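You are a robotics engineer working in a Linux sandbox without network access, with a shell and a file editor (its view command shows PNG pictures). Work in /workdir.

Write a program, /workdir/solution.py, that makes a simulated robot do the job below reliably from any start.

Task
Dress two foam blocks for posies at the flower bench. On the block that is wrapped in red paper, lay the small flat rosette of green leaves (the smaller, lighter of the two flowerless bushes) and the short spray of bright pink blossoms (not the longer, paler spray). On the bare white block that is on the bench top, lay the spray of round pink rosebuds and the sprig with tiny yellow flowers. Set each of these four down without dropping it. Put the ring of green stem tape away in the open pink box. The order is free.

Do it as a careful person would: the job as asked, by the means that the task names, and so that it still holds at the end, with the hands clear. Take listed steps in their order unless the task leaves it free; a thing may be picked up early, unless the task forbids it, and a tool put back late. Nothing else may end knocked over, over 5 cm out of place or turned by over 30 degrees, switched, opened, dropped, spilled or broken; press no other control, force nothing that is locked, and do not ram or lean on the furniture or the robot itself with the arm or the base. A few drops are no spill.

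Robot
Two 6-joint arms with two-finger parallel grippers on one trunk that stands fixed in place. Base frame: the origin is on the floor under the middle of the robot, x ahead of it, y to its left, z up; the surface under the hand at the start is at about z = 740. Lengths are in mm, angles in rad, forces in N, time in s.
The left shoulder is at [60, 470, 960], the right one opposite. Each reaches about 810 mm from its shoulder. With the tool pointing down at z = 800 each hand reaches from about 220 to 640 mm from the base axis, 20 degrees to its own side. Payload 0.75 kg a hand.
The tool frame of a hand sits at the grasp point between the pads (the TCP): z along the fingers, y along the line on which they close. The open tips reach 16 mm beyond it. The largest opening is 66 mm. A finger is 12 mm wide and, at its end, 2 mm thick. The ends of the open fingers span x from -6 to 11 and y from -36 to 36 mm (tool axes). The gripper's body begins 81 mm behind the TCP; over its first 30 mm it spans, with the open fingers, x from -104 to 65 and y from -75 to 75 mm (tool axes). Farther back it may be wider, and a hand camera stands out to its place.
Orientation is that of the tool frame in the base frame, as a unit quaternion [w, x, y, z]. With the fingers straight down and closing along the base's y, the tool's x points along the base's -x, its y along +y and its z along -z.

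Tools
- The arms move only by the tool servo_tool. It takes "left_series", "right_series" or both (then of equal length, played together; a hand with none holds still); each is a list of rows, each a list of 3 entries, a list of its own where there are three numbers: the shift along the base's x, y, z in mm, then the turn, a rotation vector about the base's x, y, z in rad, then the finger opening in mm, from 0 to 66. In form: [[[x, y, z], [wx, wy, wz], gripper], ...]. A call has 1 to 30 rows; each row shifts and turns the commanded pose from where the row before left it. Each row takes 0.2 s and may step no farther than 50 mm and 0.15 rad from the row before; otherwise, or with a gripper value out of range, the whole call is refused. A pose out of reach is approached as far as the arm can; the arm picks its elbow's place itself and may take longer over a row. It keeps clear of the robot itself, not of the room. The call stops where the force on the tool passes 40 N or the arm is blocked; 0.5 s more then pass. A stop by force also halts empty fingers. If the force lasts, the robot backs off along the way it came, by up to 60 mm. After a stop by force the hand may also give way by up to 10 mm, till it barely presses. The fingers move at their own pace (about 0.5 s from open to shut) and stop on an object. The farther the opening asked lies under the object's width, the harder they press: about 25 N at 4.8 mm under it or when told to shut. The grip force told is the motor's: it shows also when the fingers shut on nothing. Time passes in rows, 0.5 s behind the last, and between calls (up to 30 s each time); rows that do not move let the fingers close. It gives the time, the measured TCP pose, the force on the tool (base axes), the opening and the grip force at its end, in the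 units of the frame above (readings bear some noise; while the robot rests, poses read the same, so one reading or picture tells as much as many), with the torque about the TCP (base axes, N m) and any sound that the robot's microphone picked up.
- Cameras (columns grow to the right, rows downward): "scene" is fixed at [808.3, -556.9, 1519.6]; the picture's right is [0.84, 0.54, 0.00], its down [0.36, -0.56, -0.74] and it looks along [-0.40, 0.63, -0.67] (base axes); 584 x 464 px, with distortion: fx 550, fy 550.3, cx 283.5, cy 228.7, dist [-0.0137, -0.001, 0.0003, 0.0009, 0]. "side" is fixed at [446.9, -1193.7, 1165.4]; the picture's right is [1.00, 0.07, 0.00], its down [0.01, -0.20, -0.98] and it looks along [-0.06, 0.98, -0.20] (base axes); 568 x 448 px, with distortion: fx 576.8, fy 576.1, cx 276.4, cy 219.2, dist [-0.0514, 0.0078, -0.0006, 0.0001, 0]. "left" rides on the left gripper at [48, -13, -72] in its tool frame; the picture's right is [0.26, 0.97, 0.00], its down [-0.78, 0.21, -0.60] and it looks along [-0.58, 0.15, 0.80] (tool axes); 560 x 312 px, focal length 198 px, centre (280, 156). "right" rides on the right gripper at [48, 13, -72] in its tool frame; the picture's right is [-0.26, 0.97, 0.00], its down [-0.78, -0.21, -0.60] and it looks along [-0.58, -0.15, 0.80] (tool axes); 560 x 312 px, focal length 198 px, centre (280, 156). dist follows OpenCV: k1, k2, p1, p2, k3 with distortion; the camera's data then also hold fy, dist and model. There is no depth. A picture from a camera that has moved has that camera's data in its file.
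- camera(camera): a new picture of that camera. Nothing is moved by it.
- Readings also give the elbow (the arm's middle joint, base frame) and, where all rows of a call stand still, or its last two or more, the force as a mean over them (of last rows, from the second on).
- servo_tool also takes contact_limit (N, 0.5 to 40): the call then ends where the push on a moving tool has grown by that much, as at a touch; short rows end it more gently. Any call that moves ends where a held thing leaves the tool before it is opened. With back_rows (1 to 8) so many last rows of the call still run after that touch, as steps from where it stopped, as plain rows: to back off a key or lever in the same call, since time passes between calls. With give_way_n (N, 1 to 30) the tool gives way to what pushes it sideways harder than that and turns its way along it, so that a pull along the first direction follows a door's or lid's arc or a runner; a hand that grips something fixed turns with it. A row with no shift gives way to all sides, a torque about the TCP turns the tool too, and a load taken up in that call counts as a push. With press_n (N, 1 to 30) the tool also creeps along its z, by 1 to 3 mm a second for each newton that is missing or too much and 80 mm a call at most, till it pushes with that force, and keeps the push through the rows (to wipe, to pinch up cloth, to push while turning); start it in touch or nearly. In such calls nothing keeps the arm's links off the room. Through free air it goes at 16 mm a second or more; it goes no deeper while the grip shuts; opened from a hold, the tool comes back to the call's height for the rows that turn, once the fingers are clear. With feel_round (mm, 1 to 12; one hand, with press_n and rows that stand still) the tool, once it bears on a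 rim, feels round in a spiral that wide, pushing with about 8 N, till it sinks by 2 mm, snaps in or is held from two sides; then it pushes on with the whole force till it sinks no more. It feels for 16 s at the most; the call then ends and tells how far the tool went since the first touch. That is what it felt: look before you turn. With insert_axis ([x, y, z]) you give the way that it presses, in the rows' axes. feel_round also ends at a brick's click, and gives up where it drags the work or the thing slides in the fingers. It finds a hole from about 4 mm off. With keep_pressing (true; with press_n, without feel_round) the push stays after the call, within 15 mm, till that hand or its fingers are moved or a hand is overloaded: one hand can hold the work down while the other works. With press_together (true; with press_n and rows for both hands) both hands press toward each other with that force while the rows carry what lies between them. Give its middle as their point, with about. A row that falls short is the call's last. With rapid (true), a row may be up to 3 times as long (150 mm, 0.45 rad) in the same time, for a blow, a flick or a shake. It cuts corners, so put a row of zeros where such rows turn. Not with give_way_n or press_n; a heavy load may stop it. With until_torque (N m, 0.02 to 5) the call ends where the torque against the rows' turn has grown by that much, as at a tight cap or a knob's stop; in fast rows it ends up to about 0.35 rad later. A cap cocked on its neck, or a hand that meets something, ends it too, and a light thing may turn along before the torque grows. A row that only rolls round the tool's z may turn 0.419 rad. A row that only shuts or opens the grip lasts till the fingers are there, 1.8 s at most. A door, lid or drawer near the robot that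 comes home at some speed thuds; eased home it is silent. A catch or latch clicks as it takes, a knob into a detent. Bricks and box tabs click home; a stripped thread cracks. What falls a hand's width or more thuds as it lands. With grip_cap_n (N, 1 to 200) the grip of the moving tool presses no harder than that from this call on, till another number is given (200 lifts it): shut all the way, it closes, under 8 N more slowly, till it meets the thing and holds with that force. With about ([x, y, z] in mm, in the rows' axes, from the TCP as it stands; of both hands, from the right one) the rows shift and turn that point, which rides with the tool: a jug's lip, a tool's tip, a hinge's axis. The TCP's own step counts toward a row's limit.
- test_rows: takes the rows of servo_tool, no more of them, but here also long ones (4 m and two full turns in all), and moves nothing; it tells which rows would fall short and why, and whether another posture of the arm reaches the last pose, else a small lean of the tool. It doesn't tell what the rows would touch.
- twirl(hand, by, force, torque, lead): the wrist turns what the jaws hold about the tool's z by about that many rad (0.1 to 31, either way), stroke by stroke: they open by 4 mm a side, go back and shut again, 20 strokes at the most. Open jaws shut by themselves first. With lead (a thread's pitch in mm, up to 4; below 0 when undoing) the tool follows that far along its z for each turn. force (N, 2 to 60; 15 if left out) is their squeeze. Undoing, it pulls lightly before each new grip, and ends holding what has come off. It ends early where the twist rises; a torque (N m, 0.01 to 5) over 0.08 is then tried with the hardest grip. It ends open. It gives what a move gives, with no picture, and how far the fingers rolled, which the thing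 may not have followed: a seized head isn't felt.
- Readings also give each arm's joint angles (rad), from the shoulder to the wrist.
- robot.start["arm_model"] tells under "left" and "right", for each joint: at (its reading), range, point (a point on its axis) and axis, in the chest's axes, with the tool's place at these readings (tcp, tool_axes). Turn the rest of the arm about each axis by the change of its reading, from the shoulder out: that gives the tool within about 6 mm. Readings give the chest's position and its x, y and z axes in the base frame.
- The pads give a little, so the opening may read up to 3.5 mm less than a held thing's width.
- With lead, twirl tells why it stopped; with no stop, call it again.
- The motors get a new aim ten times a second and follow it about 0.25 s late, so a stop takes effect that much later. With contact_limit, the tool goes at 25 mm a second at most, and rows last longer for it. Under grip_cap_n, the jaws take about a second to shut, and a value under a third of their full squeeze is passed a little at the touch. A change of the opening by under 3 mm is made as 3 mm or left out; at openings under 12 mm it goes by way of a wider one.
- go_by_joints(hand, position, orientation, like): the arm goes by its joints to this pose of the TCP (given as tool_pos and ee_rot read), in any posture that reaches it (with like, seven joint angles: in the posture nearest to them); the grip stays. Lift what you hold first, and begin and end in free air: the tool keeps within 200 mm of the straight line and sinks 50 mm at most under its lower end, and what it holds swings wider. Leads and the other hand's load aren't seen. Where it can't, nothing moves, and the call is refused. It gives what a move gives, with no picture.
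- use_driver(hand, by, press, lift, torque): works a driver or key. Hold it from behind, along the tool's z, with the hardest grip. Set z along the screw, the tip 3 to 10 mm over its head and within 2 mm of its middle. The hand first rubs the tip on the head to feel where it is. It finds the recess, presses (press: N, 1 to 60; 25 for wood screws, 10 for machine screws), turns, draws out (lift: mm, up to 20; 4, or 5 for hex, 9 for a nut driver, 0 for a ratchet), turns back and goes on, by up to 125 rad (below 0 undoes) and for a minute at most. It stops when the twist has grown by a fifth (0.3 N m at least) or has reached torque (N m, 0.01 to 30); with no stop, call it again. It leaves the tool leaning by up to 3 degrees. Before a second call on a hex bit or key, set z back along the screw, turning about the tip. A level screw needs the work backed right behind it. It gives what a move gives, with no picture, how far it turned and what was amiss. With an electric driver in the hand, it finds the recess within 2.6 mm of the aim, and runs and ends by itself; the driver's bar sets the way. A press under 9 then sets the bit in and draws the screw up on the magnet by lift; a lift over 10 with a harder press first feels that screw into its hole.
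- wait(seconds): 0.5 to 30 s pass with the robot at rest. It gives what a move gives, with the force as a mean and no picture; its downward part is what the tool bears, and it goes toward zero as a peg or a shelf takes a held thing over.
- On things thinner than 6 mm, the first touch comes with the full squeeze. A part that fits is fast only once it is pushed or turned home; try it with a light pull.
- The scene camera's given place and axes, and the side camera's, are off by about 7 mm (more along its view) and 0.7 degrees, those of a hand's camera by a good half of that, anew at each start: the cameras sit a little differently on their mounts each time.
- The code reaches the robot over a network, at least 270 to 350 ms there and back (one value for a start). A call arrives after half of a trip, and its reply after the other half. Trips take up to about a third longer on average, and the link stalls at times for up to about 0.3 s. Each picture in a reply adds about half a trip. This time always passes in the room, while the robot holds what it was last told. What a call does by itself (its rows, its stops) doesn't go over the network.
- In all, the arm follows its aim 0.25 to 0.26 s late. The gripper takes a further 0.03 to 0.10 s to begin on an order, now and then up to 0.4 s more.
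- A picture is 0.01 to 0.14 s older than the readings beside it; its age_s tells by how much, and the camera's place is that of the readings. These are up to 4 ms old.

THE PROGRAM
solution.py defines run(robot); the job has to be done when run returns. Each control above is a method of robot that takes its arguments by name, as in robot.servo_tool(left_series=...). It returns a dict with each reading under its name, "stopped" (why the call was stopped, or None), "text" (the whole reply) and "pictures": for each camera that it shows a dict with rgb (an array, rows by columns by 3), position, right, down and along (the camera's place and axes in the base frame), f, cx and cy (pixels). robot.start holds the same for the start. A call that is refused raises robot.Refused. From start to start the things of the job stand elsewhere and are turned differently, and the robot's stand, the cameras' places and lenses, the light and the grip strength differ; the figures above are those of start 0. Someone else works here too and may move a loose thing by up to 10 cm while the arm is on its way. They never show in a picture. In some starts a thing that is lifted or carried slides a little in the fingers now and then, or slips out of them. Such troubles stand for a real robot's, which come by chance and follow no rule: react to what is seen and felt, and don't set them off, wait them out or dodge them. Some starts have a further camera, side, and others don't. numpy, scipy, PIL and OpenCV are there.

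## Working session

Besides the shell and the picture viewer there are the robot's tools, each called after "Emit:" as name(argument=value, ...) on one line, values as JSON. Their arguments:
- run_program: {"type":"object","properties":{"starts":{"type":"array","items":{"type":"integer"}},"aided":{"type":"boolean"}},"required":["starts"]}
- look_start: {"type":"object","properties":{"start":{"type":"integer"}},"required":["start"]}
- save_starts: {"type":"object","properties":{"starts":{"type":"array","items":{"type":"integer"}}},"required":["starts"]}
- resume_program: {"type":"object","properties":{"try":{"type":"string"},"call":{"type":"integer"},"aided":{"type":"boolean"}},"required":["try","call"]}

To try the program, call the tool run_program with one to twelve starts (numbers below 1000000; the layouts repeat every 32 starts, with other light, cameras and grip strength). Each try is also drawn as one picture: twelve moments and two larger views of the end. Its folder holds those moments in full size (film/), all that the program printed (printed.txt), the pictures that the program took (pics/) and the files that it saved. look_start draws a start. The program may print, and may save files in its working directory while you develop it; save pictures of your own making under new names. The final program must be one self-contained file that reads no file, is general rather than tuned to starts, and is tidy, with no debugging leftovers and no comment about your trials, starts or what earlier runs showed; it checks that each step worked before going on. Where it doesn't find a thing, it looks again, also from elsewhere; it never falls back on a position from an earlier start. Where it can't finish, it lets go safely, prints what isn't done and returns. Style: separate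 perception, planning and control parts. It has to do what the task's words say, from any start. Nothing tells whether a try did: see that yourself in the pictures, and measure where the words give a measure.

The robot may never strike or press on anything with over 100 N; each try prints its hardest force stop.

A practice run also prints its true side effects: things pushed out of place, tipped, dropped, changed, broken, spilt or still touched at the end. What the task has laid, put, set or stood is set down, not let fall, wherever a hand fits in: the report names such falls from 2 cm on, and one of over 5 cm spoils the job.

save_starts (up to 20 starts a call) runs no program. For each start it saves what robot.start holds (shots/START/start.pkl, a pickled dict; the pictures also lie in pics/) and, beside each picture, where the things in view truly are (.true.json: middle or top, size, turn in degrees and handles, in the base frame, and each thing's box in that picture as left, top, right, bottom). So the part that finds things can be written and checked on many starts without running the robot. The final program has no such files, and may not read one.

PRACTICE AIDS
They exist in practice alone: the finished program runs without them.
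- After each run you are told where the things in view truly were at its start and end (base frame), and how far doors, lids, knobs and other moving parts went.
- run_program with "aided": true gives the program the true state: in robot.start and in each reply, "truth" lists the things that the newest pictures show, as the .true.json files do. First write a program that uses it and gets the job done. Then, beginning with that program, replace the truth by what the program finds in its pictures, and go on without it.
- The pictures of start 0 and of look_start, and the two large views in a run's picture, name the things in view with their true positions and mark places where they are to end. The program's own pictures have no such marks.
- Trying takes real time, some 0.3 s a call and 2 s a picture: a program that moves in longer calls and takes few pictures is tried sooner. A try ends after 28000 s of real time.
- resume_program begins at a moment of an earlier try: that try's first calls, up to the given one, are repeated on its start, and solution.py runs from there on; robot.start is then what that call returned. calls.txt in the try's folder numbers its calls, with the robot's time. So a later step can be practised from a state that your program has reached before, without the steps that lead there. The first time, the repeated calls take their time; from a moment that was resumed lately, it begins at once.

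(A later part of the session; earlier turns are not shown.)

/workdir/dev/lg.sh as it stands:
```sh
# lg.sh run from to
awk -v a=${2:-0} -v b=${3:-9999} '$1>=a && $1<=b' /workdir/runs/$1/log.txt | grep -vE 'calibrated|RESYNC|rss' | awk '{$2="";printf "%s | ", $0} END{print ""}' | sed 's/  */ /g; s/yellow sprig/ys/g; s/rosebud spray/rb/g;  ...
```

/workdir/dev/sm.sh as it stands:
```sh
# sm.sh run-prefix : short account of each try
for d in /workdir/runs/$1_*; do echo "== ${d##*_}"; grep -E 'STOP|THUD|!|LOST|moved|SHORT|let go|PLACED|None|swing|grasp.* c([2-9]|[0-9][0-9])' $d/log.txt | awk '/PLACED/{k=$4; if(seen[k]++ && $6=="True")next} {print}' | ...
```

Emit:
run_program(starts=[88,90,94,95,96,97,98,101], aided=true)

```text
start 88: the program ran to its end; ended at 476 s after 206 calls; force stops 0; side effects: none; picture: runs/026_start88/film.png
truly, at the start (base frame, mm): light leafy bush middle [292.0, 305.0, 766.0], turned -8.0 degrees; wrapped foam block middle [344.0, 63.0, 761.0], turned 68.0 degrees; rosebud spray middle [354.0, 513.0, 756.0], turned -42.0 degrees; foam block middle [440.0, 240.0, 763.0], turned -90.0 degrees; mimosa sprig middle [590.0, 68.0, 759.0], turned -91.0 degrees; bright blossom spray middle [735.0, 270.0, 766.0], turned -90.0 degrees; green stem tape middle [286.0, -196.0, 746.0], turned -169.0 degrees; gift box middle [420.0, -220.0, 788.0], turned -90.0 degrees; black paper offcut middle [607.0, -97.0, 744.0], its own corners [[533.0, -40.0, 756.0], [550.0, -154.0, 751.0], [675.0, -178.0, 741.0], [669.0, -15.0, 740.0]], 100% lying open
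truly, at the end (base frame, mm): light leafy bush middle [376.0, 83.0, 807.0], turned 177.0 degrees; wrapped foam block middle [342.0, 65.0, 761.0], turned 67.0 degrees; rosebud spray middle [449.0, 214.0, 810.0], turned -172.0 degrees; foam block middle [440.0, 240.0, 763.0], turned -90.0 degrees; mimosa sprig middle [418.0, 267.0, 802.0], turned -32.0 degrees; bright blossom spray middle [326.0, 74.0, 807.0], turned -82.0 degrees; green stem tape middle [410.0, -224.0, 750.0], turned -2.0 degrees; gift box middle [420.0, -220.0, 788.0], turned -90.0 degrees; gold wrapping sheet middle [587.0, -273.0, 747.0], its own corners [[499.0, -201.0, 750.0], [515.0, -362.0, 740.0], [674.0, -348.0, 740.0], [660.0, -184.0, 740.0]], 100% lying open; small grey offcut middle [640.0, -343.0, 747.0], its own corners [[617.0, -278.0, 754.0], [622.0, -346.0, 745.0], [662.0, -454.0, 741.0], [660.0, -293.0, 753.0]], 100% lying open

start 90: the program ran to its end; ended at 1202 s after 539 calls; force stops 0; side effects: lily was pushed out of place; picture: runs/026_start90/film.png
truly, at the start (base frame, mm): light leafy bush middle [256.0, 212.0, 766.0], turned -173.0 degrees; wrapped foam block middle [336.0, -20.0, 761.0], turned -63.0 degrees; rosebud spray middle [391.0, 477.0, 756.0], turned 70.0 degrees; foam block middle [398.0, 173.0, 763.0], turned 178.0 degrees; mimosa sprig middle [540.0, 18.0, 759.0], turned -91.0 degrees; bright blossom spray middle [685.0, 220.0, 766.0], turned -90.0 degrees; green stem tape middle [230.0, -170.0, 746.0], turned -90.0 degrees; gift box middle [281.0, -324.0, 788.0], turned 67.0 degrees; black paper offcut middle [557.0, -147.0, 744.0], its own corners [[483.0, -90.0, 756.0], [500.0, -204.0, 751.0], [625.0, -228.0,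 741.0], [619.0, -65.0, 740.0]], 100% lying open; red wrapping square middle [676.0, 76.0, 740.0], its own corners [[621.0, 156.0, 740.0], [570.0, 27.0, 740.0], [742.0, -13.0, 740.0], [773.0, 133.0, 740.0]], 100% lying open
truly, at the end (base frame, mm): light leafy bush middle [358.0, -88.0, 807.0], turned -42.0 degrees; wrapped foam block middle [350.0, -96.0, 761.0], turned -63.0 degrees; rosebud spray middle [393.0, 202.0, 807.0], turned 121.0 degrees; foam block middle [398.0, 173.0, 763.0], turned 178.0 degrees; mimosa sprig middle [372.0, 149.0, 802.0], turned 37.0 degrees; bright blossom spray middle [686.0, 71.0, 766.0], turned -63.0 degrees; green stem tape middle [281.0, -318.0, 750.0], turned 137.0 degrees; gift box middle [281.0, -324.0, 788.0], turned 67.0 degrees; gold wrapping sheet middle [537.0, -323.0, 747.0], its own corners [[449.0, -251.0, 750.0], [465.0, -412.0, 740.0], [624.0, -398.0, 740.0], [610.0, -234.0, 740.0]], 100% lying open; black paper offcut middle [557.0, -147.0, 744.0], its own corners [[483.0, -90.0, 756.0], [500.0, -204.0, 752.0], [625.0, -229.0, 741.0], [619.0, -65.0, 740.0]], 100% lying open; small grey offcut middle [590.0, -393.0, 747.0], its own corners [[567.0, -328.0, 754.0], [572.0, -396.0, 745.0], [612.0, -504.0, 741.0], [610.0, -343.0, 753.0]], 100% lying open; short maroon offcut middle [586.0, -159.0, 742.0], its own corners [[545.0, -131.0, 742.0], [530.0, -206.0, 748.0], [641.0, -234.0, 741.0], [628.0, -65.0, 740.0]], 100% lying open; long grey sheet middle [658.0, -408.0, 744.0], its own corners [[504.0, -302.0, 753.0], [476.0, -449.0, 740.0], [812.0, -514.0, 738.0], [840.0, -366.0, 747.0]], 100% lying open; gold-edged maroon offcut middle [679.0, -352.0, 749.0], its own corners [[529.0, -213.0, 748.0], [505.0, -380.0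, 747.0], [844.0, -446.0, 742.0], [837.0, -368.0, 751.0]], 100% lying open
Setback: the fingers can't get round the tape ring.
Setback: the fingers missed the blossom spray.
Setback: the blossom spray slipped from the fingers.
Setback: the fingers missed the blossom spray.
Setback: the fingers missed the blossom spray.
Setback: the blossom spray has moved.
Setback: the blossom spray has moved.
Setback: the blossom spray has moved.
Setback: the blossom spray has moved.
Setback: the blossom spray has moved.
Setback: the blossom spray has moved.
Setback: the blossom spray has moved.
Setback: the blossom spray has moved.
Setback: the blossom spray has moved.
Setback: the blossom spray has moved.
Setback: the blossom spray has moved.
Setback: the blossom spray has moved.
time up

start 94: the program ran to its end; ended at 529 s after 231 calls; force stops 0; side effects: none; picture: runs/026_start94/film.png
truly, at the start (base frame, mm): light leafy bush middle [281.0, 234.0, 766.0], turned 0.0 degrees; wrapped foam block middle [399.0, 80.0, 761.0], turned -1.0 degrees; rosebud spray middle [412.0, 434.0, 756.0], turned -124.0 degrees; foam block middle [436.0, 231.0, 763.0], turned -95.0 degrees; mimosa sprig middle [590.0, 68.0, 759.0], turned -91.0 degrees; bright blossom spray middle [735.0, 270.0, 766.0], turned -90.0 degrees; green stem tape middle [367.0, -123.0, 746.0], turned -100.0 degrees; gift box middle [362.0, -261.0, 788.0], turned 177.0 degrees; black paper offcut middle [607.0, -97.0, 744.0], its own corners [[533.0, -40.0, 756.0], [550.0, -154.0, 751.0], [675.0, -178.0, 741.0], [669.0, -15.0, 740.0]], 100% lying open; short maroon offcut middle [636.0, -109.0, 742.0], its own corners [[595.0, -81.0, 742.0], [580.0, -156.0, 748.0], [691.0, -184.0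, 741.0], [678.0, -15.0, 740.0]], 100% lying open; gold wrapping sheet middle [587.0, -273.0, 747.0], its own corners [[499.0, -201.0, 750.0], [515.0, -362.0, 740.0], [674.0, -348.0, 740.0], [660.0, -184.0, 740.0]], 100% lying open
truly, at the end (base frame, mm): light leafy bush middle [434.0, 49.0, 814.0], turned 57.0 degrees; wrapped foam block middle [399.0, 80.0, 761.0], turned -1.0 degrees; rosebud spray middle [459.0, 241.0, 804.0], turned 48.0 degrees; foam block middle [436.0, 231.0, 763.0], turned -95.0 degrees; mimosa sprig middle [408.0, 254.0, 802.0], turned -37.0 degrees; bright blossom spray middle [389.0, 79.0, 805.0], turned -155.0 degrees; green stem tape middle [360.0, -268.0, 750.0], turned -83.0 degrees; gift box middle [362.0, -261.0, 788.0], turned 177.0 degrees; gold wrapping sheet middle [587.0, -273.0, 747.0], its own corners [[499.0, -201.0, 750.0], [515.0, -362.0, 740.0], [674.0, -348.0, 740.0], [660.0, -184.0, 740.0]], 100% lying open; small grey offcut middle [640.0, -343.0, 747.0], its own corners [[617.0, -278.0, 754.0], [622.0, -346.0, 745.0], [662.0, -454.0, 741.0], [660.0, -293.0, 753.0]], 100% lying open
Setback: the leaf rosette slipped from the fingers.

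start 95: the program ran to its end; ended at 497 s after 215 calls; force stops 0; side effects: none; picture: runs/026_start95/film.png
truly, at the start (base frame, mm): light leafy bush middle [277.0, 283.0, 766.0], turned -90.0 degrees; wrapped foam block middle [411.0, 47.0, 761.0], turned -88.0 degrees; rosebud spray middle [491.0, 406.0, 766.0], turned -158.0 degrees; foam block middle [440.0, 240.0, 763.0], turned -90.0 degrees; mimosa sprig middle [591.0, 68.0, 759.0], turned -90.0 degrees; bright blossom spray middle [735.0, 269.0, 766.0], turned -90.0 degrees; green stem tape middle [362.0, -90.0, 746.0], turned 91.0 degrees; gift box middle [354.0, -270.0, 788.0], turned 103.0 degrees
truly, at the end (base frame, mm): light leafy bush middle [437.0, 75.0, 815.0], turned -159.0 degrees; wrapped foam block middle [411.0, 47.0, 761.0], turned -88.0 degrees; rosebud spray middle [459.0, 253.0, 808.0], turned 39.0 degrees; foam block middle [440.0, 240.0, 763.0], turned -90.0 degrees; mimosa sprig middle [412.0, 262.0, 802.0], turned -42.0 degrees; bright blossom spray middle [388.0, 50.0, 807.0], turned -59.0 degrees; green stem tape middle [352.0, -279.0, 750.0], turned -90.0 degrees; gift box middle [354.0, -270.0, 788.0], turned 103.0 degrees; gold wrapping sheet middle [587.0, -273.0, 747.0], its own corners [[499.0, -201.0, 750.0], [515.0, -362.0, 740.0], [674.0, -348.0, 740.0], [660.0, -184.0, 740.0]], 100% lying open; small grey offcut middle [640.0, -343.0, 747.0], its own corners [[617.0, -278.0, 754.0], [621.0, -346.0, 745.0], [662.0, -454.0, 741.0], [660.0, -293.0, 753.0]], 100% lying open

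start 96: the program ran to its end; ended at 585 s after 251 calls; force stops 0; side effects: none; picture: runs/026_start96/film.png
truly, at the start (base frame, mm): light leafy bush middle [251.0, 204.0, 766.0], turned -178.0 degrees; wrapped foam block middle [309.0, 29.0, 761.0], turned -107.0 degrees; rosebud spray middle [397.0, 442.0, 758.0], turned 163.0 degrees; foam block middle [390.0, 190.0, 763.0], turned -90.0 degrees; mimosa sprig middle [539.0, 18.0, 760.0], turned -94.0 degrees; bright blossom spray middle [685.0, 219.0, 766.0], turned -90.0 degrees; green stem tape middle [229.0, -212.0, 746.0], turned -84.0 degrees; gift box middle [370.0, -270.0, 788.0], turned -90.0 degrees; black paper offcut middle [557.0, -147.0, 744.0], its own corners [[483.0, -90.0, 756.0], [500.0, -205.0, 751.0], [625.0, -229.0, 741.0], [619.0, -65.0, 740.0]], 100% lying open; short maroon offcut middle [586.0, -159.0, 742.0], its own corners [[545.0, -131.0, 742.0], [530.0, -206.0, 748.0], [641.0, -234.0, 741.0], [628.0, -65.0, 740.0]], 100% lying open; gold wrapping sheet middle [537.0, -323.0, 747.0], its own corners [[449.0, -251.0, 750.0], [465.0, -412.0, 740.0], [624.0, -398.0, 740.0], [610.0, -234.0, 740.0]], 100% lying open
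truly, at the end (base frame, mm): light leafy bush middle [342.0, 49.0, 807.0], turned -176.0 degrees; wrapped foam block middle [305.0, 26.0, 761.0], turned -108.0 degrees; rosebud spray middle [409.0, 207.0, 811.0], turned 56.0 degrees; foam block middle [390.0, 190.0, 763.0], turned -90.0 degrees; mimosa sprig middle [364.0, 215.0, 802.0], turned -35.0 degrees; bright blossom spray middle [289.0, 40.0, 807.0], turned -75.0 degrees; green stem tape middle [367.0, -278.0, 750.0], turned -128.0 degrees; gift box middle [370.0, -270.0, 788.0], turned -90.0 degrees; gold wrapping sheet middle [537.0, -323.0, 747.0], its own corners [[449.0, -251.0, 750.0], [465.0, -412.0, 740.0], [624.0, -398.0, 740.0], [610.0, -234.0, 740.0]], 100% lying open; small grey offcut middle [590.0, -393.0, 747.0], its own corners [[567.0, -328.0, 754.0], [571.0, -396.0, 745.0], [612.0, -504.0, 741.0], [610.0, -343.0, 753.0]], 100% lying open; long grey sheet middle [658.0, -408.0, 744.0], its own corners [[504.0, -302.0, 753.0], [476.0, -449.0, 740.0], [812.0, -514.0, 738.0], [840.0, -366.0, 747.0]], 100% lying open; gold-edged maroon offcut middle [679.0, -352.0, 749.0], its own corners [[529.0, -213.0, 748.0], [505.0, -380.0, 747.0], [844.0, -446.0, 742.0], [837.0, -369.0, 751.0]], 100% lying open

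start 97: the program ran to its end; ended at 462 s after 208 calls; force stops 0; side effects: none; picture: runs/026_start97/film.png
truly, at the start (base frame, mm): light leafy bush middle [287.0, 261.0, 766.0], turned -178.0 degrees; wrapped foam block middle [356.0, 84.0, 761.0], turned 103.0 degrees; rosebud spray middle [407.0, 479.0, 756.0], turned 11.0 degrees; foam block middle [445.0, 262.0, 763.0], turned 9.0 degrees; mimosa sprig middle [590.0, 68.0, 759.0], turned -91.0 degrees; bright blossom spray middle [735.0, 269.0, 766.0], turned -90.0 degrees; green stem tape middle [282.0, -152.0, 746.0], turned 166.0 degrees; gift box middle [335.0, -311.0, 788.0], turned -108.0 degrees; black paper offcut middle [607.0, -97.0, 744.0], its own corners [[533.0, -40.0, 756.0], [550.0, -155.0, 751.0], [675.0, -179.0, 741.0], [669.0, -15.0, 740.0]], 100% lying open; short maroon offcut middle [636.0, -109.0, 742.0], its own corners [[595.0, -81.0, 742.0], [580.0, -156.0, 748.0], [691.0, -184.0, 741.0], [678.0, -15.0, 740.0]], 100% lying open; gold wrapping sheet middle [587.0, -273.0, 747.0], its own corners [[499.0, -201.0, 750.0], [515.0, -362.0, 740.0], [674.0, -348.0, 740.0], [660.0, -184.0, 740.0]], 100% lying open
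truly, at the end (base frame, mm): light leafy bush middle [377.0, 120.0, 807.0], turned -168.0 degrees; wrapped foam block middle [356.0, 85.0, 761.0], turned 103.0 degrees; rosebud spray middle [422.0, 248.0, 803.0], turned 148.0 degrees; foam block middle [444.0, 263.0, 763.0], turned 9.0 degrees; mimosa sprig middle [451.0, 288.0, 802.0], turned -111.0 degrees; bright blossom spray middle [338.0, 81.0, 807.0], turned -52.0 degrees; green stem tape middle [331.0, -308.0, 750.0], turned -90.0 degrees; gift box middle [335.0, -311.0, 788.0], turned -108.0 degrees; gold wrapping sheet middle [587.0, -273.0, 747.0], its own corners [[499.0, -201.0, 750.0], [515.0, -362.0, 740.0], [674.0, -348.0, 740.0], [660.0, -184.0, 740.0]], 100% lying open; small grey offcut middle [640.0, -343.0, 747.0], its own corners [[617.0, -278.0, 754.0], [621.0, -346.0, 745.0], [662.0, -454.0, 741.0], [660.0, -293.0, 753.0]], 100% lying open

start 98: the program ran to its end; ended at 472 s after 214 calls; force stops 0; side effects: none; picture: runs/026_start98/film.png
truly, at the start (base frame, mm): light leafy bush middle [277.0, 283.0, 766.0], turned -90.0 degrees; wrapped foam block middle [350.0, 64.0, 761.0], turned -45.0 degrees; rosebud spray middle [365.0, 497.0, 756.0], turned -82.0 degrees; foam block middle [442.0, 276.0, 763.0], turned 169.0 degrees; mimosa sprig middle [590.0, 68.0, 759.0], turned -91.0 degrees; bright blossom spray middle [735.0, 270.0, 766.0], turned -90.0 degrees; green stem tape middle [340.0, -118.0, 746.0], turned 103.0 degrees; gift box middle [317.0, -289.0, 788.0], turned 38.0 degrees; black paper offcut middle [607.0, -97.0, 744.0], its own corners [[533.0, -40.0, 756.0], [550.0, -154.0, 751.0], [675.0, -178.0, 741.0], [669.0, -15.0, 740.0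]], 100% lying open; short maroon offcut middle [636.0, -109.0, 742.0], its own corners [[595.0, -81.0, 742.0], [580.0, -156.0, 748.0], [691.0, -184.0, 741.0], [678.0, -15.0, 740.0]], 100% lying open; gold wrapping sheet middle [587.0, -273.0, 747.0], its own corners [[499.0, -201.0, 750.0], [515.0, -362.0, 740.0], [674.0, -348.0, 740.0], [660.0, -184.0, 740.0]], 100% lying open
truly, at the end (base frame, mm): light leafy bush middle [322.0, 32.0, 807.0], turned 51.0 degrees; wrapped foam block middle [351.0, 63.0, 761.0], turned -46.0 degrees; rosebud spray middle [431.0, 266.0, 820.0], turned -119.0 degrees; foam block middle [442.0, 276.0, 763.0], turned 169.0 degrees; mimosa sprig middle [412.0, 265.0, 803.0], turned 52.0 degrees; bright blossom spray middle [354.0, 76.0, 807.0], turned 150.0 degrees; green stem tape middle [305.0, -291.0, 750.0], turned -6.0 degrees; gift box middle [317.0, -289.0, 788.0], turned 39.0 degrees; gold wrapping sheet middle [587.0, -273.0, 747.0], its own corners [[499.0, -201.0, 750.0], [515.0, -362.0, 740.0], [674.0, -348.0, 740.0], [660.0, -184.0, 740.0]], 100% lying open; small grey offcut middle [640.0, -343.0, 747.0], its own corners [[617.0, -278.0, 754.0], [622.0, -346.0, 745.0], [662.0, -454.0, 741.0], [660.0, -293.0, 753.0]], 100% lying open

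start 101: the program ran to its end; ended at 455 s after 207 calls; force stops 0; side effects: none; picture: runs/026_start101/film.png
truly, at the start (base frame, mm): light leafy bush middle [277.0, 283.0, 766.0], turned -90.0 degrees; wrapped foam block middle [339.0, 75.0, 761.0], turned -178.0 degrees; rosebud spray middle [450.0, 535.0, 756.0], turned 5.0 degrees; foam block middle [439.0, 261.0, 763.0], turned 88.0 degrees; mimosa sprig middle [590.0, 68.0, 759.0], turned -91.0 degrees; bright blossom spray middle [735.0, 270.0, 766.0], turned -90.0 degrees; green stem tape middle [303.0, -160.0, 746.0], turned 129.0 degrees; gift box middle [381.0, -342.0, 788.0], turned -158.0 degrees; black paper offcut middle [607.0, -97.0, 744.0], its own corners [[533.0, -40.0, 756.0], [550.0, -154.0, 751.0], [675.0, -178.0, 741.0], [669.0, -15.0, 740.0]], 100% lying open; short maroon offcut middle [636.0, -109.0, 742.0], its own corners [[595.0, -81.0, 742.0], [580.0, -156.0, 748.0], [691.0, -184.0, 741.0], [678.0, -15.0, 740.0]], 100% lying open; gold wrapping sheet middle [587.0, -273.0, 747.0], its own corners [[499.0, -201.0, 750.0], [515.0, -362.0, 740.0], [674.0, -348.0, 740.0], [660.0, -184.0, 740.0]], 100% lying open
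truly, at the end (base frame, mm): light leafy bush middle [366.0, 50.0, 807.0], turned 110.0 degrees; wrapped foam block middle [337.0, 78.0, 761.0], turned -178.0 degrees; rosebud spray middle [454.0, 275.0, 809.0], turned 43.0 degrees; foam block middle [438.0, 262.0, 763.0], turned 88.0 degrees; mimosa sprig middle [410.0, 284.0, 802.0], turned -43.0 degrees; bright blossom spray middle [341.0, 98.0, 807.0], turned -150.0 degrees; green stem tape middle [368.0, -347.0, 750.0], turned 35.0 degrees; gift box middle [381.0, -342.0, 788.0], turned -159.0 degrees; gold wrapping sheet middle [587.0, -273.0, 747.0], its own corners [[499.0, -201.0, 750.0], [515.0, -362.0, 740.0], [674.0, -348.0, 740.0], [660.0, -184.0, 740.0]], 100% lying open; small grey offcut middle [640.0, -343.0, 747.0], its own corners [[617.0, -278.0, 754.0], [622.0, -346.0, 745.0], [662.0, -454.0, 741.0], [660.0, -293.0, 753.0]], 100% lying open
```

```bash
cd /workdir; sh dev/sm.sh 026
```

```text
== start101
90 g9 z809 t12 4,-15> bs -6,-21,46 t8 | 124 g45 z816 t18 -25,34> lr -28,29,46 t3 | 153 g9 z809 t29 15,20> ys 21,24,39 t28 | 182 g26 z812 t31 11,-25> rb 14,-16,46 t37 | 
== start88
92 g9 z811 t15 -4,15> bs 2,17,45 t8 | 123 g45 z819 t17 24,-35> lr 30,-29,53 t13 | 152 g10 z811 t29 15,19> ys -25,-23,39 t28 | 181 g28 z819 t35 -21,-5> rb 26,9,47 t32 | 
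== start90
27 ! take the fingers can't get round the tape ring | 109 g7 z807 t28 -13,-15> bs False 9,324,10 t11 | 121 grasp bs hold-47,8,50 c2.7 lean36 side-14 | 131 let go gap0.0 | 135 ! take the fingers missed the bs | 139 grasp bs hold-47,8,50 c4.4 lean36 side-8 | 150 STOP stopped in row 6 (left hand): the held thing left the tool; the commanded pose is now the | 150 LOST bright bs | 151 ! check_hold the bs slipped | 151 ! take the bs slipped | 155 grasp bs hold-47,8,50 c5.9 lean36 side-8 | 167 STOP stopped in row 1 (left hand): the held thing left the tool; the commanded pose is now the | 167 let go gap0.0 | 171 ! take the fingers missed the bs | 175 grasp bs hold-25,13,56 c6.1 lean38 side13 | 194 g7 z807 t12 -5,-15> bs False -0,348,16 t19 | 206 grasp bs hold-47,8,50 c8.3 lean42 side-10 | 215 STOP stopped in row 2 (left hand): the held thing left the tool; the commanded pose is now the | 216 let go gap0.0 | 220 ! take the fingers missed the bs | 224 grasp lr hold15,47,27 c2.3 lean36 side24 | 242 STOP stopped in row 3 (left hand): the held thing left the tool; the commanded pose is now the | 243 STOP stopped in row 1 (left hand): the held thing left the tool; the commanded pose is now the | 247 let go gap2.4 698,85,797,-100,40 plan 19,41,40 y108 | 261 moved? red block n5 L0.39>0.67 seen1.67 d10 | P lr False -35,402,21 t30 | 269 grasp lr hold8,-10,44 c6.8 lean43 side21 | 281 SHORT left hand out of reach, approached as far as the arm can: row 10 (row 10: the arm is stretched; short by 
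== start94
91 g7 z824 t37 -5,13> bs -12,-8,44 t5 | 103 grasp lr hold0,-8,42 c2.4 lean6 side-12 | 114 STOP stopped in row 5 (left hand): the held thing left the tool; the commanded pose is now the | 114 LOST light leafy bush | 115 ! check_hold the lr slipped | 115 ! take the lr slipped | 142 g45 z827 t16 35,-36> lr 36,-30,53 t12 | 172 g9 z805 t24 15,19> ys -21,-26,39 t23 | 206 g26 z810 t31 10,-31> rb -12,22,41 t28 | 
== start95
94 g9 z811 t11 5,-15> bs -5,-22,46 t8 | 130 g45 z819 t16 -18,35> lr -27,27,54 t14 | 159 g10 z808 t25 14,21> ys -22,-27,39 t28 | 171 grasp rb hold-48,-51,20 c2.2 lean13 side-65 | 189 g29 z810 t39 9,-26> rb -13,19,45 t34 | 
== start96
94 g6 z823 t34 -5,12> bs False -33,3,36 t8 | 127 let go gap9.3 289,39,808,-74,13 plan 5,-16,40 y120 | 163 g46 z818 t16 -24,32> lr -33,28,46 t3 | 193 g9 z807 t26 14,19> ys -22,-22,39 t28 | 226 g26 z812 t30 15,-30> rb -17,19,48 t38 | 
== start97
91 g9 z814 t15 -8,15> bs 0,18,46 t8 | 122 g46 z806 t5 26,-33> lr 29,-28,46 t3 | 153 g7 z806 t26 15,20> ys 15,19,39 t23 | 183 g28 z814 t28 -20,-1> rb -24,-11,40 t17 | 
== start98
93 g8 z822 t35 -6,15> bs -9,11,46 t8 | 127 g45 z805 t3 6,-46> lr 2,-42,46 t2 | 160 g9 z805 t27 14,18> ys 26,13,39 t28 | 189 g26 z821 t31 5,15> rb 9,12,57 t33 | 
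```

```bash
cd /workdir; sh dev/lg.sh 026_start90 0 121; grep -E 'red block|moved' runs/026_start90/log.txt | awk '$1>121' | cut -c1-110 | head -24
```

```text
10 id pink box 5 L0.87 seen1.7 at 287,-322,740 y68 t0 true 281,-324,788,67,0 | 10 id tr 5 L0.77 seen2.5 at 235,-170,740 y4 t0 true 230,-170,746,-90,0 | 10 id red block 5 L0.90 seen4.2 at 340,-23,739 y-63 t0 true 336,-20,761,-63,0 | 18 grasp tr hold38,17,7 c0.1 lean0 slack0.59 side1 | 21 ~ red 336,-20,761,-63,0 -> 345,-99,761,-63,0 | 25 approach 1,2,16 z 775 F -3,-1,21 | 26 ~ red 346,-98,758,-63,2 -> 350,-96,761,-63,0 | 27 ! take the fingers can't get round the tr | 31 grasp tr hold38,-17,7 c0.1 lean0 slack0.53 side1 | 40 ~ tape 230,-170,746,-90,0 -> 227,-174,746,-84,0 | 41 squeeze gap7.1 | 42 ~ tape 227,-174,746,-84,0 -> 223,-179,775,-84,2 | 48 let go gap7.1 288,-315,762,136,13 plan 3,-4,16 y159 | 49 ~ tape 288,-315,762,136,13 -> 283,-317,764,136,15 | 50 ~ tape 283,-317,764,136,15 -> 281,-318,750,137,0 | 56 PLACED tr True est 3,3,1 y-64 t0 true 6,2,-38 t0 | 60 PLACED tr True est 3,2,1 y-63 t0 true 6,2,-38 t0 | 73 id red block 6 L0.66 seen1.4 at 668,83,740 y80 t0 true 350,-96,761,-63,0 | 73 id white block 6 L0.78 seen2.9 at 387,172,740 y-2 t0 true 398,173,763,178,0 | 73 id bs 6 L0.82 seen2.1 at 676,216,740 y-0 t0 true 685,220,766,-90,9 | 73 id lr 6 L0.94 seen1.4 at 248,210,741 y4 t3 true 256,212,766,-173,2 | 73 id ys 6 L0.89 seen3.0 at 526,12,740 y0 t9 true 540,18,759,-91,33 | 73 id rb 6 L0.67 seen3.0 at 386,477,740 y59 t2 true 391,477,756,70,26 | 77 id red block 2 L0.69 seen1.7 at 646,73,740 y-17 t0 true 350,-96,761,-63,0 | 83 id red block 5 L0.66 seen4.5 at 648,72,739 y-16 t0 true 350,-96,761,-63,0 | 91 grasp bs hold-47,8,50 c1.1 lean31 slack0.34 side-16 | 101 squeeze gap13.3 | 102 ~ blossom 686,219,767,-91,9 ->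 680,223,780,-91,15 | 109 let go gap7.1 642,51,807,-95,28 plan -13,-15,37 y24 | 110 ~ blossom 642,51,807,-95,28 -> 642,50,813,-94,28 | 111 ~ yellow 540,18,759,-91,33 -> 540,15,756,-95,25 | 111 ~ blossom 642,50,813,-94,28 -> 643,43,771,-90,11 | 117 id bs 2 L0.75 seen1.9 at 638,43,747 y1 t9 true 643,43,771,-90,11 | 117 PLACED bs False est -2,-32,8 y17 t9 true 9,324,10 t11 | 121 grasp bs hold-47,8,50 c2.7 lean36 slack0.18 side-14 | 
261 t579  moved? red block True n5 L0.39>0.67 seen1.67 d10
286 t640  moved? red block True n2 L0.21>0.38 seen0.21 d6
290 t650 identify red block 2 None true 350,-96,761,-63,0
296 t666 identify red block 5 None true 350,-96,761,-63,0
308 t689 identify red block 6 L0.90 seen0.7 at 338,-98,740 y-63 t0 true 350,-96,761,-63,0
312 t698 identify red block 2 None true 350,-96,761,-63,0
318 t713 identify red block 5 L0.98 seen0.6 at 342,-98,740 y-65 t0 true 350,-96,761,-63,0
418 t936  moved? blossom spray True n1 L0.37>0.42 seen1.00 d4
420 t940 ! take the blossom spray has moved
426 t952  moved? blossom spray True n1 L0.37>0.41 seen1.00 d3
428 t956 ! take the blossom spray has moved
434 t969  moved? blossom spray True n1 L0.40>0.42 seen1.00 d3
436 t973 ! take the blossom spray has moved
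442 t985  moved? blossom spray True n1 L0.38>0.40 seen1.00 d2
444 t989 ! take the blossom spray has moved
450 t1002  moved? blossom spray True n1 L0.41>0.42 seen1.00 d2
452 t1006 ! take the blossom spray has moved
458 t1018  moved? blossom spray True n1 L0.36>0.41 seen1.00 d5
460 t1022 ! take the blossom spray has moved
482 t1076  moved? blossom spray True n1 L0.38>0.42 seen1.00 d3
484 t1080 ! take the blossom spray has moved
490 t1093  moved? blossom spray True n1 L0.41>0.42 seen1.00 d2
492 t1097 ! take the blossom spray has moved
498 t1109  moved? blossom spray True n1 L0.42>0.42 seen1.00 d1
```

```bash
cd /workdir; ls; wc -l parts/*; cat dev/mk.sh; cat parts/p7_job.py
```

```text
dev
parts
pics
runs
shots
solution.py
start0
view
   43 parts/p0_head.py
  144 parts/p1_geometry.py
  195 parts/p2_camera.py
  216 parts/p3_colours.py
  108 parts/p4a_points.py
  106 parts/p4b_shapes.py
  319 parts/p5_plan.py
  171 parts/p6_arm.py
  343 parts/p7_job.py
 1645 total
cd /workdir; cat parts/p*.py > dev/core.py
# ======================================================================================
# The job
# ======================================================================================

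# Poses from which each hand looks over its side of the bench: place, yaw, lean and its direction.
SURVEYS = {
    "left": [((400, 260, 980), -150, 20, -30), ((380, 150, 960), -60, 0, 0),
             ((330, 290, 1000), 0, 0, 0), ((380, 380, 960), 70, 20, -100),
             ((420, 330, 950), 110, 25, 30), ((560, 230, 960), -20, 10, -20)],
    "right": [((330, -130, 970), 50, 0, 0), ((300, -200, 950), 0, 0, 0),
              ((370, -130, 960), -70, 25, 60), ((330, -270, 980), 90, 15, -90),
              ((430, -190, 950), 170, 25, 20)],
}
AREAS = {"left": ((180, -130), (790, 730)), "right": ((180, -480), (560, 200))}
PARKING = {"left": (330, 430, 1020), "right": (330, -430, 1020)}
PLANT_GRIP, RING_GRIP = 9, 20

# A thing, where it goes, and the thing that is to go there after it.
Task = namedtuple("Task", "shape base follower")
TASKS = {
    "right": [Task(RING, BOX, None)],
    "left": [Task(BLOSSOMS, RED_BLOCK, ROSETTE), Task(ROSETTE, RED_BLOCK, None),
             Task(MIMOSA, WHITE_BLOCK, ROSEBUDS), Task(ROSEBUDS, WHITE_BLOCK, None)],
}
IN_SIGHT = {"right": [BOX, RING, RED_BLOCK], "left": [RED_BLOCK, WHITE_BLOCK, *PLANTS]}

# A thing in the hand: its pose in the tool's frame, the hold, and the tool's pose when taken.
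Load = namedtuple("Load", "shape in_hand hold taken_at")


class Blocked(Trouble):
    """A pose that the arm didn't get to."""


class DeadEnd(Trouble):
    """A trouble for which it is no use to try again at once."""


class Worker:
    """One arm with its camera; `poses` holds where the things were last seen."""

    def __init__(self, robot, hand, poses):
        self.arm, self.poses = Arm(robot, hand), poses
        self.load = None
        self.failed_spots = defaultdict(list)
        self.backdrop = []      # views of the bench at the start, less the plants of the job

    def heights(self, *without):
        return Heights(self.poses, without)

    def travel(self, target):
        if self.load is None:
            arrived = self.arm.swing(target, self.heights(), np.zeros((0, 3)))
        else:
            shape, in_hand = self.load[:2]
            arrived = self.arm.swing(target, self.heights(shape), in_hand.place(shape.points))
            self.check_hold()
        if not arrived:
            raise Blocked(f"the {self.arm.hand} arm can't get through")

    def check_hold(self):
        shape, in_hand = self.load[:2]
        self.poses[shape] = self.arm.tool @ in_hand
        if not self.arm.holding:
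            self.load = None
            self.arm.grip(WIDE_OPEN)
            raise Trouble(f"the {shape.name} slipped from the fingers")

    def park(self):
        self.travel(Pose(PARKING[self.arm.hand], tool_axes(0.0)))

    # Looking

    def look_from(self, target):
        """The view from a pose, in a list that stays empty if the arm doesn't get there."""
        try:
            self.travel(target)
        except Blocked:
            return []
        return [self.arm.look()]

    def survey(self, turn=0.0):
        targets = [Pose(place, tool_axes(*np.radians([yaw + turn, lean, toward])))
                   for place, yaw, lean, toward in SURVEYS[self.arm.hand]]
        return [view for target in targets for view in self.look_from(target)]

    def get_bearings(self):
        """Calibrates the arm, notes where the things are, and looks closely at where they go."""
        views = self.survey()
        for turn in (25, -25):
            if self.arm.calibration.start_from(views):
                break
            views += self.survey(turn)
        for shape in IN_SIGHT[self.arm.hand]:
            fit = self.identify(shape, views, AREAS[self.arm.hand], thorough=False)
            if fit:
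                self.poses[shape] = fit.pose
        if all(plant in self.poses for plant in PLANTS):
            self.backdrop = [view.without(view.covered_by(loose_points(self.poses), 10))
                             for view in views]
        for base in dict.fromkeys(task.base for task in TASKS[self.arm.hand]):
            self.examine(base)

    def look_round(self, point, distance, sides, views=()):
        """Adds views of a point from some more sides (degrees)."""
        views = list(views)
        for side in sides:
            yaw = self.arm.kinematics.bearing(point) + np.radians(side)
            target = viewpoint(self.arm, point, yaw, distance, [view.tool for view in views])
            if target is not None:
                views += self.look_from(target)
        return views

    def singled_out(self, shape, views):
        def held_in(view):
            return {self.load.shape: view.tool @ self.load.in_hand} if self.load else {}

        return [singled_out(shape, view, {**self.poses, **held_in(view)}) for view in views]

    def identify(self, shape, views, area, thorough=True):
        """The best fit of a thing in the views, if it is believable."""
        if not views:
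            return None
        views = self.singled_out(shape, views)
        fits = [find(shape, views, area, self.poses.get(shape))]
        if thorough and shape in PLANTS and fits[0].likeness < shape.certain:
            fits += [fit for fit in find_tumbled(shape, views, area)
                     if fit.merit > fits[0].merit + 0.04]
        heights = self.heights(shape)
        fits = [fit for fit in fits if fit.likeness > shape.plausible and fit.seen > 0.5
                and is_borne(shape, fit.pose, heights) and not self.is_look_alike(shape, fit)]
        return best_of(fits) if fits else None

    def is_look_alike(self, shape, fit):
        """Whether a doubtful fit of a plant is to something that has lain there all along."""
        return (shape in PLANTS and fit.likeness < shape.certain
                and likeness(shape, self.backdrop, fit.pose) > 0.65 * fit.likeness)

    def examine(self, shape):
        """Finds a thing afresh, by a search if need be; returns close views of it."""
        for turn in (0, 30, -30, 60, -60):
            if shape in self.poses:
                spot = self.poses[shape].place(shape.middle)
                spot[2] = min(spot[2], BLOCK_TOP + 35)
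                views = self.look_round(spot, 270 if shape.size else 235, (turn - 55, turn + 55))
                fit = self.identify(shape, views, around(spot, 140), thorough=False)
                if fit is None or fit.likeness < shape.certain:
                    views = self.look_round(spot, 300, (turn + 140, turn, turn - 140), views)
                    fit = self.identify(shape, views, around(spot, 200))
                if fit:
                    self.poses[shape] = fit.pose
                    if np.linalg.norm((fit.pose.place(shape.middle) - spot)[:2]) < 50:
                        return views
                    continue
                del self.poses[shape]
            fit = self.identify(shape, self.survey(turn), AREAS[self.arm.hand])
            if fit:
                self.poses[shape] = fit.pose
        raise DeadEnd(f"the {shape.name} can't be found")

    # Handling

    def layout(self, shape, attitude, base, follower):
        poses = self.poses
        if base is BOX:
            return BoxLayout(poses)
        layout = BlockLayout(shape, attitude, base, poses)
        if follower in poses and not lies_on(follower, poses[follower], base, poses[base]):
            layout.leave_room(self.arm, follower, poses)
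        return layout

    def plan_taking(self, shape, layout):
        """The best grasp; holds that have failed count against themselves."""
        pose, heights = self.poses[shape], self.heights(shape)

        def best_among(holds):
            holds = [hold._replace(drawback=hold.drawback + 1.5 * sum(
                np.linalg.norm(spot - hold.spot) < 12 for spot in self.failed_spots[shape]))
                for hold in holds]
            return choose_grasp(self.arm, plan_grasps(self.arm, shape, pose, heights, holds),
                                pose, layout)

        grasp = best_among(shape.holds)
        if shape in PLANTS and (grasp is None or grasp.cost > 3):
            grasp = best_among(shape.holds + improvised_holds(shape, pose))
        if grasp is None:
            raise DeadEnd(f"the {shape.name} is out of reach")
        return grasp

    def take(self, shape, base, follower):
        """Picks a thing up in a way that suits its place; returns its attitude there."""
        arm = self.arm
        views = self.singled_out(shape, self.examine(shape))
        pose = self.poses[shape]
        attitude = resting_attitude(pose)
        grasp = self.plan_taking(shape, self.layout(shape, attitude, base, follower))
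        on_thing, usual = pose.inverse() @ grasp.tool, likeness(shape, views, pose)
        self.travel(backed(grasp.tool, HOVER))
        for distance in (42, 36):
            views += self.singled_out(shape, [arm.look()])
            if has_moved(shape, views[-1:], pose, usual):
                self.withdraw()
                raise Trouble(f"the {shape.name} has moved")
            pose = self.poses[shape] = refine(shape, views, pose, shape.spread)[0]
            if distance < 40:
                arm.opening = grasp.hold.opening
            arm.toward(backed(pose @ on_thing, distance), step=15)
        self.failed_spots[shape].append(np.array(grasp.hold.spot))
        if arm.approach([backed(pose @ on_thing, distance) for distance in (21, 9, 0)]) > 8:
            self.withdraw()
            raise Trouble(f"the fingers can't get round the {shape.name}")
        arm.squeeze(RING_GRIP if shape is RING else PLANT_GRIP)
        if not arm.holding:
            self.let_go(grasp.hold.opening)
            raise Trouble(f"the fingers missed the {shape.name}")
        self.load = Load(shape, arm.tool.inverse() @ pose, grasp.hold, arm.tool)
        arm.shift(UP * 40, step=10)
        self.check_hold()
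        self.failed_spots[shape].pop()
        return attitude

    def is_there(self, base, above):
        """Checks on the base from above it, and from aside where the load hides it."""
        views = self.singled_out(base, [self.arm.look()])
        for side in (100, -100):
            aside = above.shifted(side * above.r[:, 1] * [1, 1, 0] + UP * 25)
            if seen_share(base, views, self.poses[base]) < 0.25 and self.arm.slack(aside) > 0.05:
                views += self.singled_out(base, self.look_from(aside))
        if has_moved(base, views, self.poses[base]):
            return False
        if not self.arm.tool.is_near(above, 60, 0.3):
            self.travel(above)
        return True

    def lay(self, base, follower, attitude):
        """Sets the held thing down on a block, or in the box, and lets go."""
        arm, (shape, in_hand, hold, _) = self.arm, self.load
        opening = 18 if base is BOX else hold.opening
        confirmed = False
        for _ in range(5):
            layout = self.layout(shape, attitude, base, follower)
            tool = layout.best(arm, in_hand, opening).tool
            if tool is None:
                raise Trouble(f"the {base.name} is out of reach")
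            above = tool.shifted(UP * layout.HOVER)
            self.travel(above)
            if confirmed or self.is_there(base, above):
                break
            expected = self.poses[base]
            self.examine(base)
            confirmed = base.distance(expected, self.poses[base]) < 5
        else:
            raise Trouble(f"the {base.name} can't be made out")
        arm.toward(above.shifted(-UP * 15), step=15)
        self.lower(tool.shifted(-UP * layout.SINK), opening)

    def lower(self, tool, opening):
        for heights, within in (((30,), 6), ((12, 0), 3)):
            self.check_hold()
            stages = [tool.shifted(UP * height) for height in heights]
            missing = self.arm.approach(stages, within, corrections=1)
        self.check_hold()
        if missing > 25:
            self.arm.shift(UP * 50)
            raise Trouble(f"something is in the way of the {self.load.shape.name}")
        self.let_go(opening)

    def put_back(self):
        """Returns what the hand still holds to where it was taken, or else sets it down here."""
        try:
            self.travel(self.load.taken_at.shifted(UP * 70))
            self.lower(self.load.taken_at, self.load.hold.opening)
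        except Trouble:
            if self.load:
                points = (self.arm.tool @ self.load.in_hand).place(self.load.shape.points)
                drop = self.heights(self.load.shape).clearance(points)
                self.arm.shift(-UP * max(drop, 0), step=5, contact_limit=15)
                self.check_hold()
                self.let_go(self.load.hold.opening)

    def let_go(self, opening):
        self.load = None
        self.arm.release(opening)
        self.withdraw()

    def withdraw(self):
        arm = self.arm
        arm.shift(-45 * arm.tool.r[:, 2], step=10, rest=0)
        arm.shift(UP * 50)
        arm.opening = WIDE_OPEN

    def is_placed(self, task):
        shape, base, _ = task
        views = self.singled_out(base, self.examine(shape))
        if base not in self.poses or has_moved(base, views, self.poses[base]):
            self.examine(base)
        return lies_on(shape, self.poses[shape], base, self.poses[base])

    def place(self, task):
        """Brings a thing to its place, with a few tries; tells whether it is there."""
        shape, base, follower = task
        for _ in range(6):
            try:
                if base not in self.poses:
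                    self.examine(base)
                self.lay(base, follower, self.take(shape, base, follower))
                if self.is_placed(task):
                    return True
            except Trouble as trouble:
                print(f"Setback: {trouble}.")
                if self.load:
                    attempt(self.put_back)
                if isinstance(trouble, DeadEnd):
                    break
        return False

    def work(self):
        """Does this hand's tasks, and again those that didn't hold; returns what is left."""
        tasks = pending = TASKS[self.arm.hand]
        attempt(self.get_bearings)
        for _ in range(3):
            for task in pending:
                self.place(task)
            pending = [task for task in tasks[::-1] if not attempt(self.is_placed, task)][::-1]
            if not pending:
                break
        attempt(self.park)
        return pending


def attempt(step, *arguments):
    try:
        return step(*arguments)
    except Trouble as trouble:
        print(f"Setback: {trouble}.")
        return None


def run(robot):
    poses = {}
    undone = [task for hand in TASKS for task in Worker(robot, hand, poses).work()]
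    for shape, base, _ in undone:
        print(f"Not done: the {shape.name} is not at the {base.name}.")
```

```bash
cd /workdir; cat parts/p4b_shapes.py
```

```text
# Where the fingers close, the direction in which they close and how far (degrees) that may be
# off, how wide they open, how far the tips pass the spot, what speaks against the hold, and what
# against taking it with the hand turned the other way round.
Hold = namedtuple("Hold", "spot across leeway opening depth drawback flipped", defaults=[0.0])


class Shape:
    """A rigid thing, as points in its own frame; z is up when it lies in its usual way.

    `trust` holds the likeness from which a fit is plausible, and from which it is certain.
    """

    def __init__(self, name, groups, weights, trust, holds=(), symmetry=1, size=None):
        self.name, self.holds = name, holds
        self.plausible, self.certain = trust
        self.symmetry, self.size = symmetry, size
        self.points = np.vstack([p for colour, p in groups.items() if not colour.startswith("-")])
        self.marks = [(colour, np.float32(groups[colour]), weight / len(groups[colour]))
                      for colour, weight in weights.items()]
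        self.spread = LYING if symmetry == 1 and not size else FLAT
        self.middle = self.points.mean(0)
        extents, axes = np.linalg.eigh(np.cov(self.points.T) + 1e-6 * np.eye(3))
        self.faces = axes * np.sqrt(extents[0] / extents)
        self.radius = max(np.linalg.norm(p, axis=1).max() for p in groups.values())

    def distance(self, pose, other):
        """How far the shape's points move, on average, from one pose to another."""
        twins = [Pose(other.p, other.r @ yawed(2 * np.pi * k / self.symmetry))
                 for k in range(self.symmetry)]
        return min(np.linalg.norm(pose.place(self.points) - twin.place(self.points), axis=1).mean()
                   for twin in twins)


def parsed(table):
    return {colour: np.array([point.split(",") for point in text.split()], float)
            for colour, text in table.items()}


def circle(radius, z, count=36):
    return np.array([heading(a) * radius + UP * z for a in np.arange(count) * 2 * np.pi / count])


def rectangle(half_x, half_y, z, count=8):
    corners = np.array([[half_x, half_y, z], [-half_x, half_y, z],
                        [-half_x, -half_y, z], [half_x, -half_y, z]], float)
    return np.vstack([np.linspace(a, b, count, endpoint=False)
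                      for a, b in zip(corners, np.roll(corners, -1, 0))])


def way(degrees):
    return heading(np.radians(degrees))


ROSETTE = Shape("leaf rosette", parsed(ROSETTE_POINTS), {"foliage": 1.0}, (0.6, 0.93), [
    Hold((15, 47, 27), way(0), 15, 66, 15, 0.0),
    Hold((0, -8, 42), way(20), 15, 36, 14, 1.0)])
ROSEBUDS = Shape("rosebud spray", parsed(ROSEBUDS_POINTS),
                 {"leaf": 0.4, "lime": 0.15, "rose": 0.3, "blush": 0.15}, (0.42, 0.74), [
    Hold((-48, -51, 20), way(160), 15, 66, 16, 0.0),
    Hold((4, 24, 12), way(139), 15, 50, 10, 0.5)])
MIMOSA = Shape("yellow sprig", parsed(MIMOSA_POINTS),
               {"lime": 0.5, "yellow": 0.45, "blush": 0.05}, (0.42, 0.76), [
    Hold((10, 55, 33), way(12), 20, 42, 13, 0.0)])
BLOSSOMS = Shape("blossom spray", parsed(BLOSSOMS_POINTS),
                 {"pink": 0.45, "leaf": 0.28, "sage": 0.17, "cream": 0.1}, (0.42, 0.73), [
    Hold((-47, 8, 50), way(82), 12, 42, 13, 0.0, flipped=2.5)])
PLANTS = (BLOSSOMS, ROSETTE, MIMOSA, ROSEBUDS)
RING = Shape("tape ring", {
    "tape": circle(43.5, 12), "card": circle(38.5, 12), "plain": circle(43.5, 0, 18),
    "-tape": np.vstack([circle(28, 12, 18), circle(56, 12, 18)]),
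}, {"tape": 0.7, "card": 0.3, "-tape": 0.4}, (0.45, 0.55), [
    Hold(way(angle) * 41.5 + UP * 7, way(angle), 5, 28, 4, 0.0)
    for angle in range(0, 360, 24)], symmetry=36)
RED_BLOCK = Shape("red block", {
    "red": np.vstack([rectangle(60, 61, 41), rectangle(35, 35, 41, 3),
                      rectangle(60, 61, 6, 6)]) + [0, 8, 0],
    "white": np.linspace([-55, -69, 40], [55, -69, 40], 10),
    "-red": np.vstack([np.linspace([-55, -61, 41], [55, -61, 41], 10), rectangle(96, 104, 20, 5)]),
}, {"red": 0.8, "white": 0.2, "-red": 0.6}, (0.5, 0.7), size=(128, 143, 41))
WHITE_BLOCK = Shape("white block", {
    "white": np.vstack([rectangle(56, 62, 46), rectangle(35, 35, 46, 3), rectangle(56, 62, 8, 6)]),
    "-white": np.vstack([rectangle(64, 70, 46, 5), rectangle(64, 70, 0, 5)]),
}, {"white": 1.0, "-white": 0.4}, (0.5, 0.7), symmetry=2, size=(119, 131, 46))
BOX = Shape("pink box", {
    "pale": np.vstack([rectangle(59, 59, 97), rectangle(35, 35, 97, 3)]),
    "pink": rectangle(65, 65, 97), "-pale": rectangle(70, 70, 97),
}, {"pale": 0.8, "pink": 0.2, "-pale": 0.5}, (0.5, 0.65), symmetry=4, size=(131, 131, 97))


def loose_points(poses, without=None):
    """The points of the plants and the ring, where they lie."""
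    return np.vstack([np.zeros((0, 3))] + [pose.place(shape.points) for shape, pose in poses.items()
                                           if shape.holds and shape is not without])


def singled_out(shape, view, poses):
    """A view in which the other things count neither for nor against this one."""
    hidden = view.covered_by(loose_points(poses, shape), 13 if shape.size else 6)
    if shape.size:
        hidden &= colour_match(view, shape.marks[0][0]) < 0.5
    if shape in PLANTS and BOX in poses:
        corners = np.vstack([rectangle(80, 80, z, 1) for z in (0, 105)])
        hidden |= view.outline_of(poses[BOX].place(corners))
    return view.without(hidden)
```

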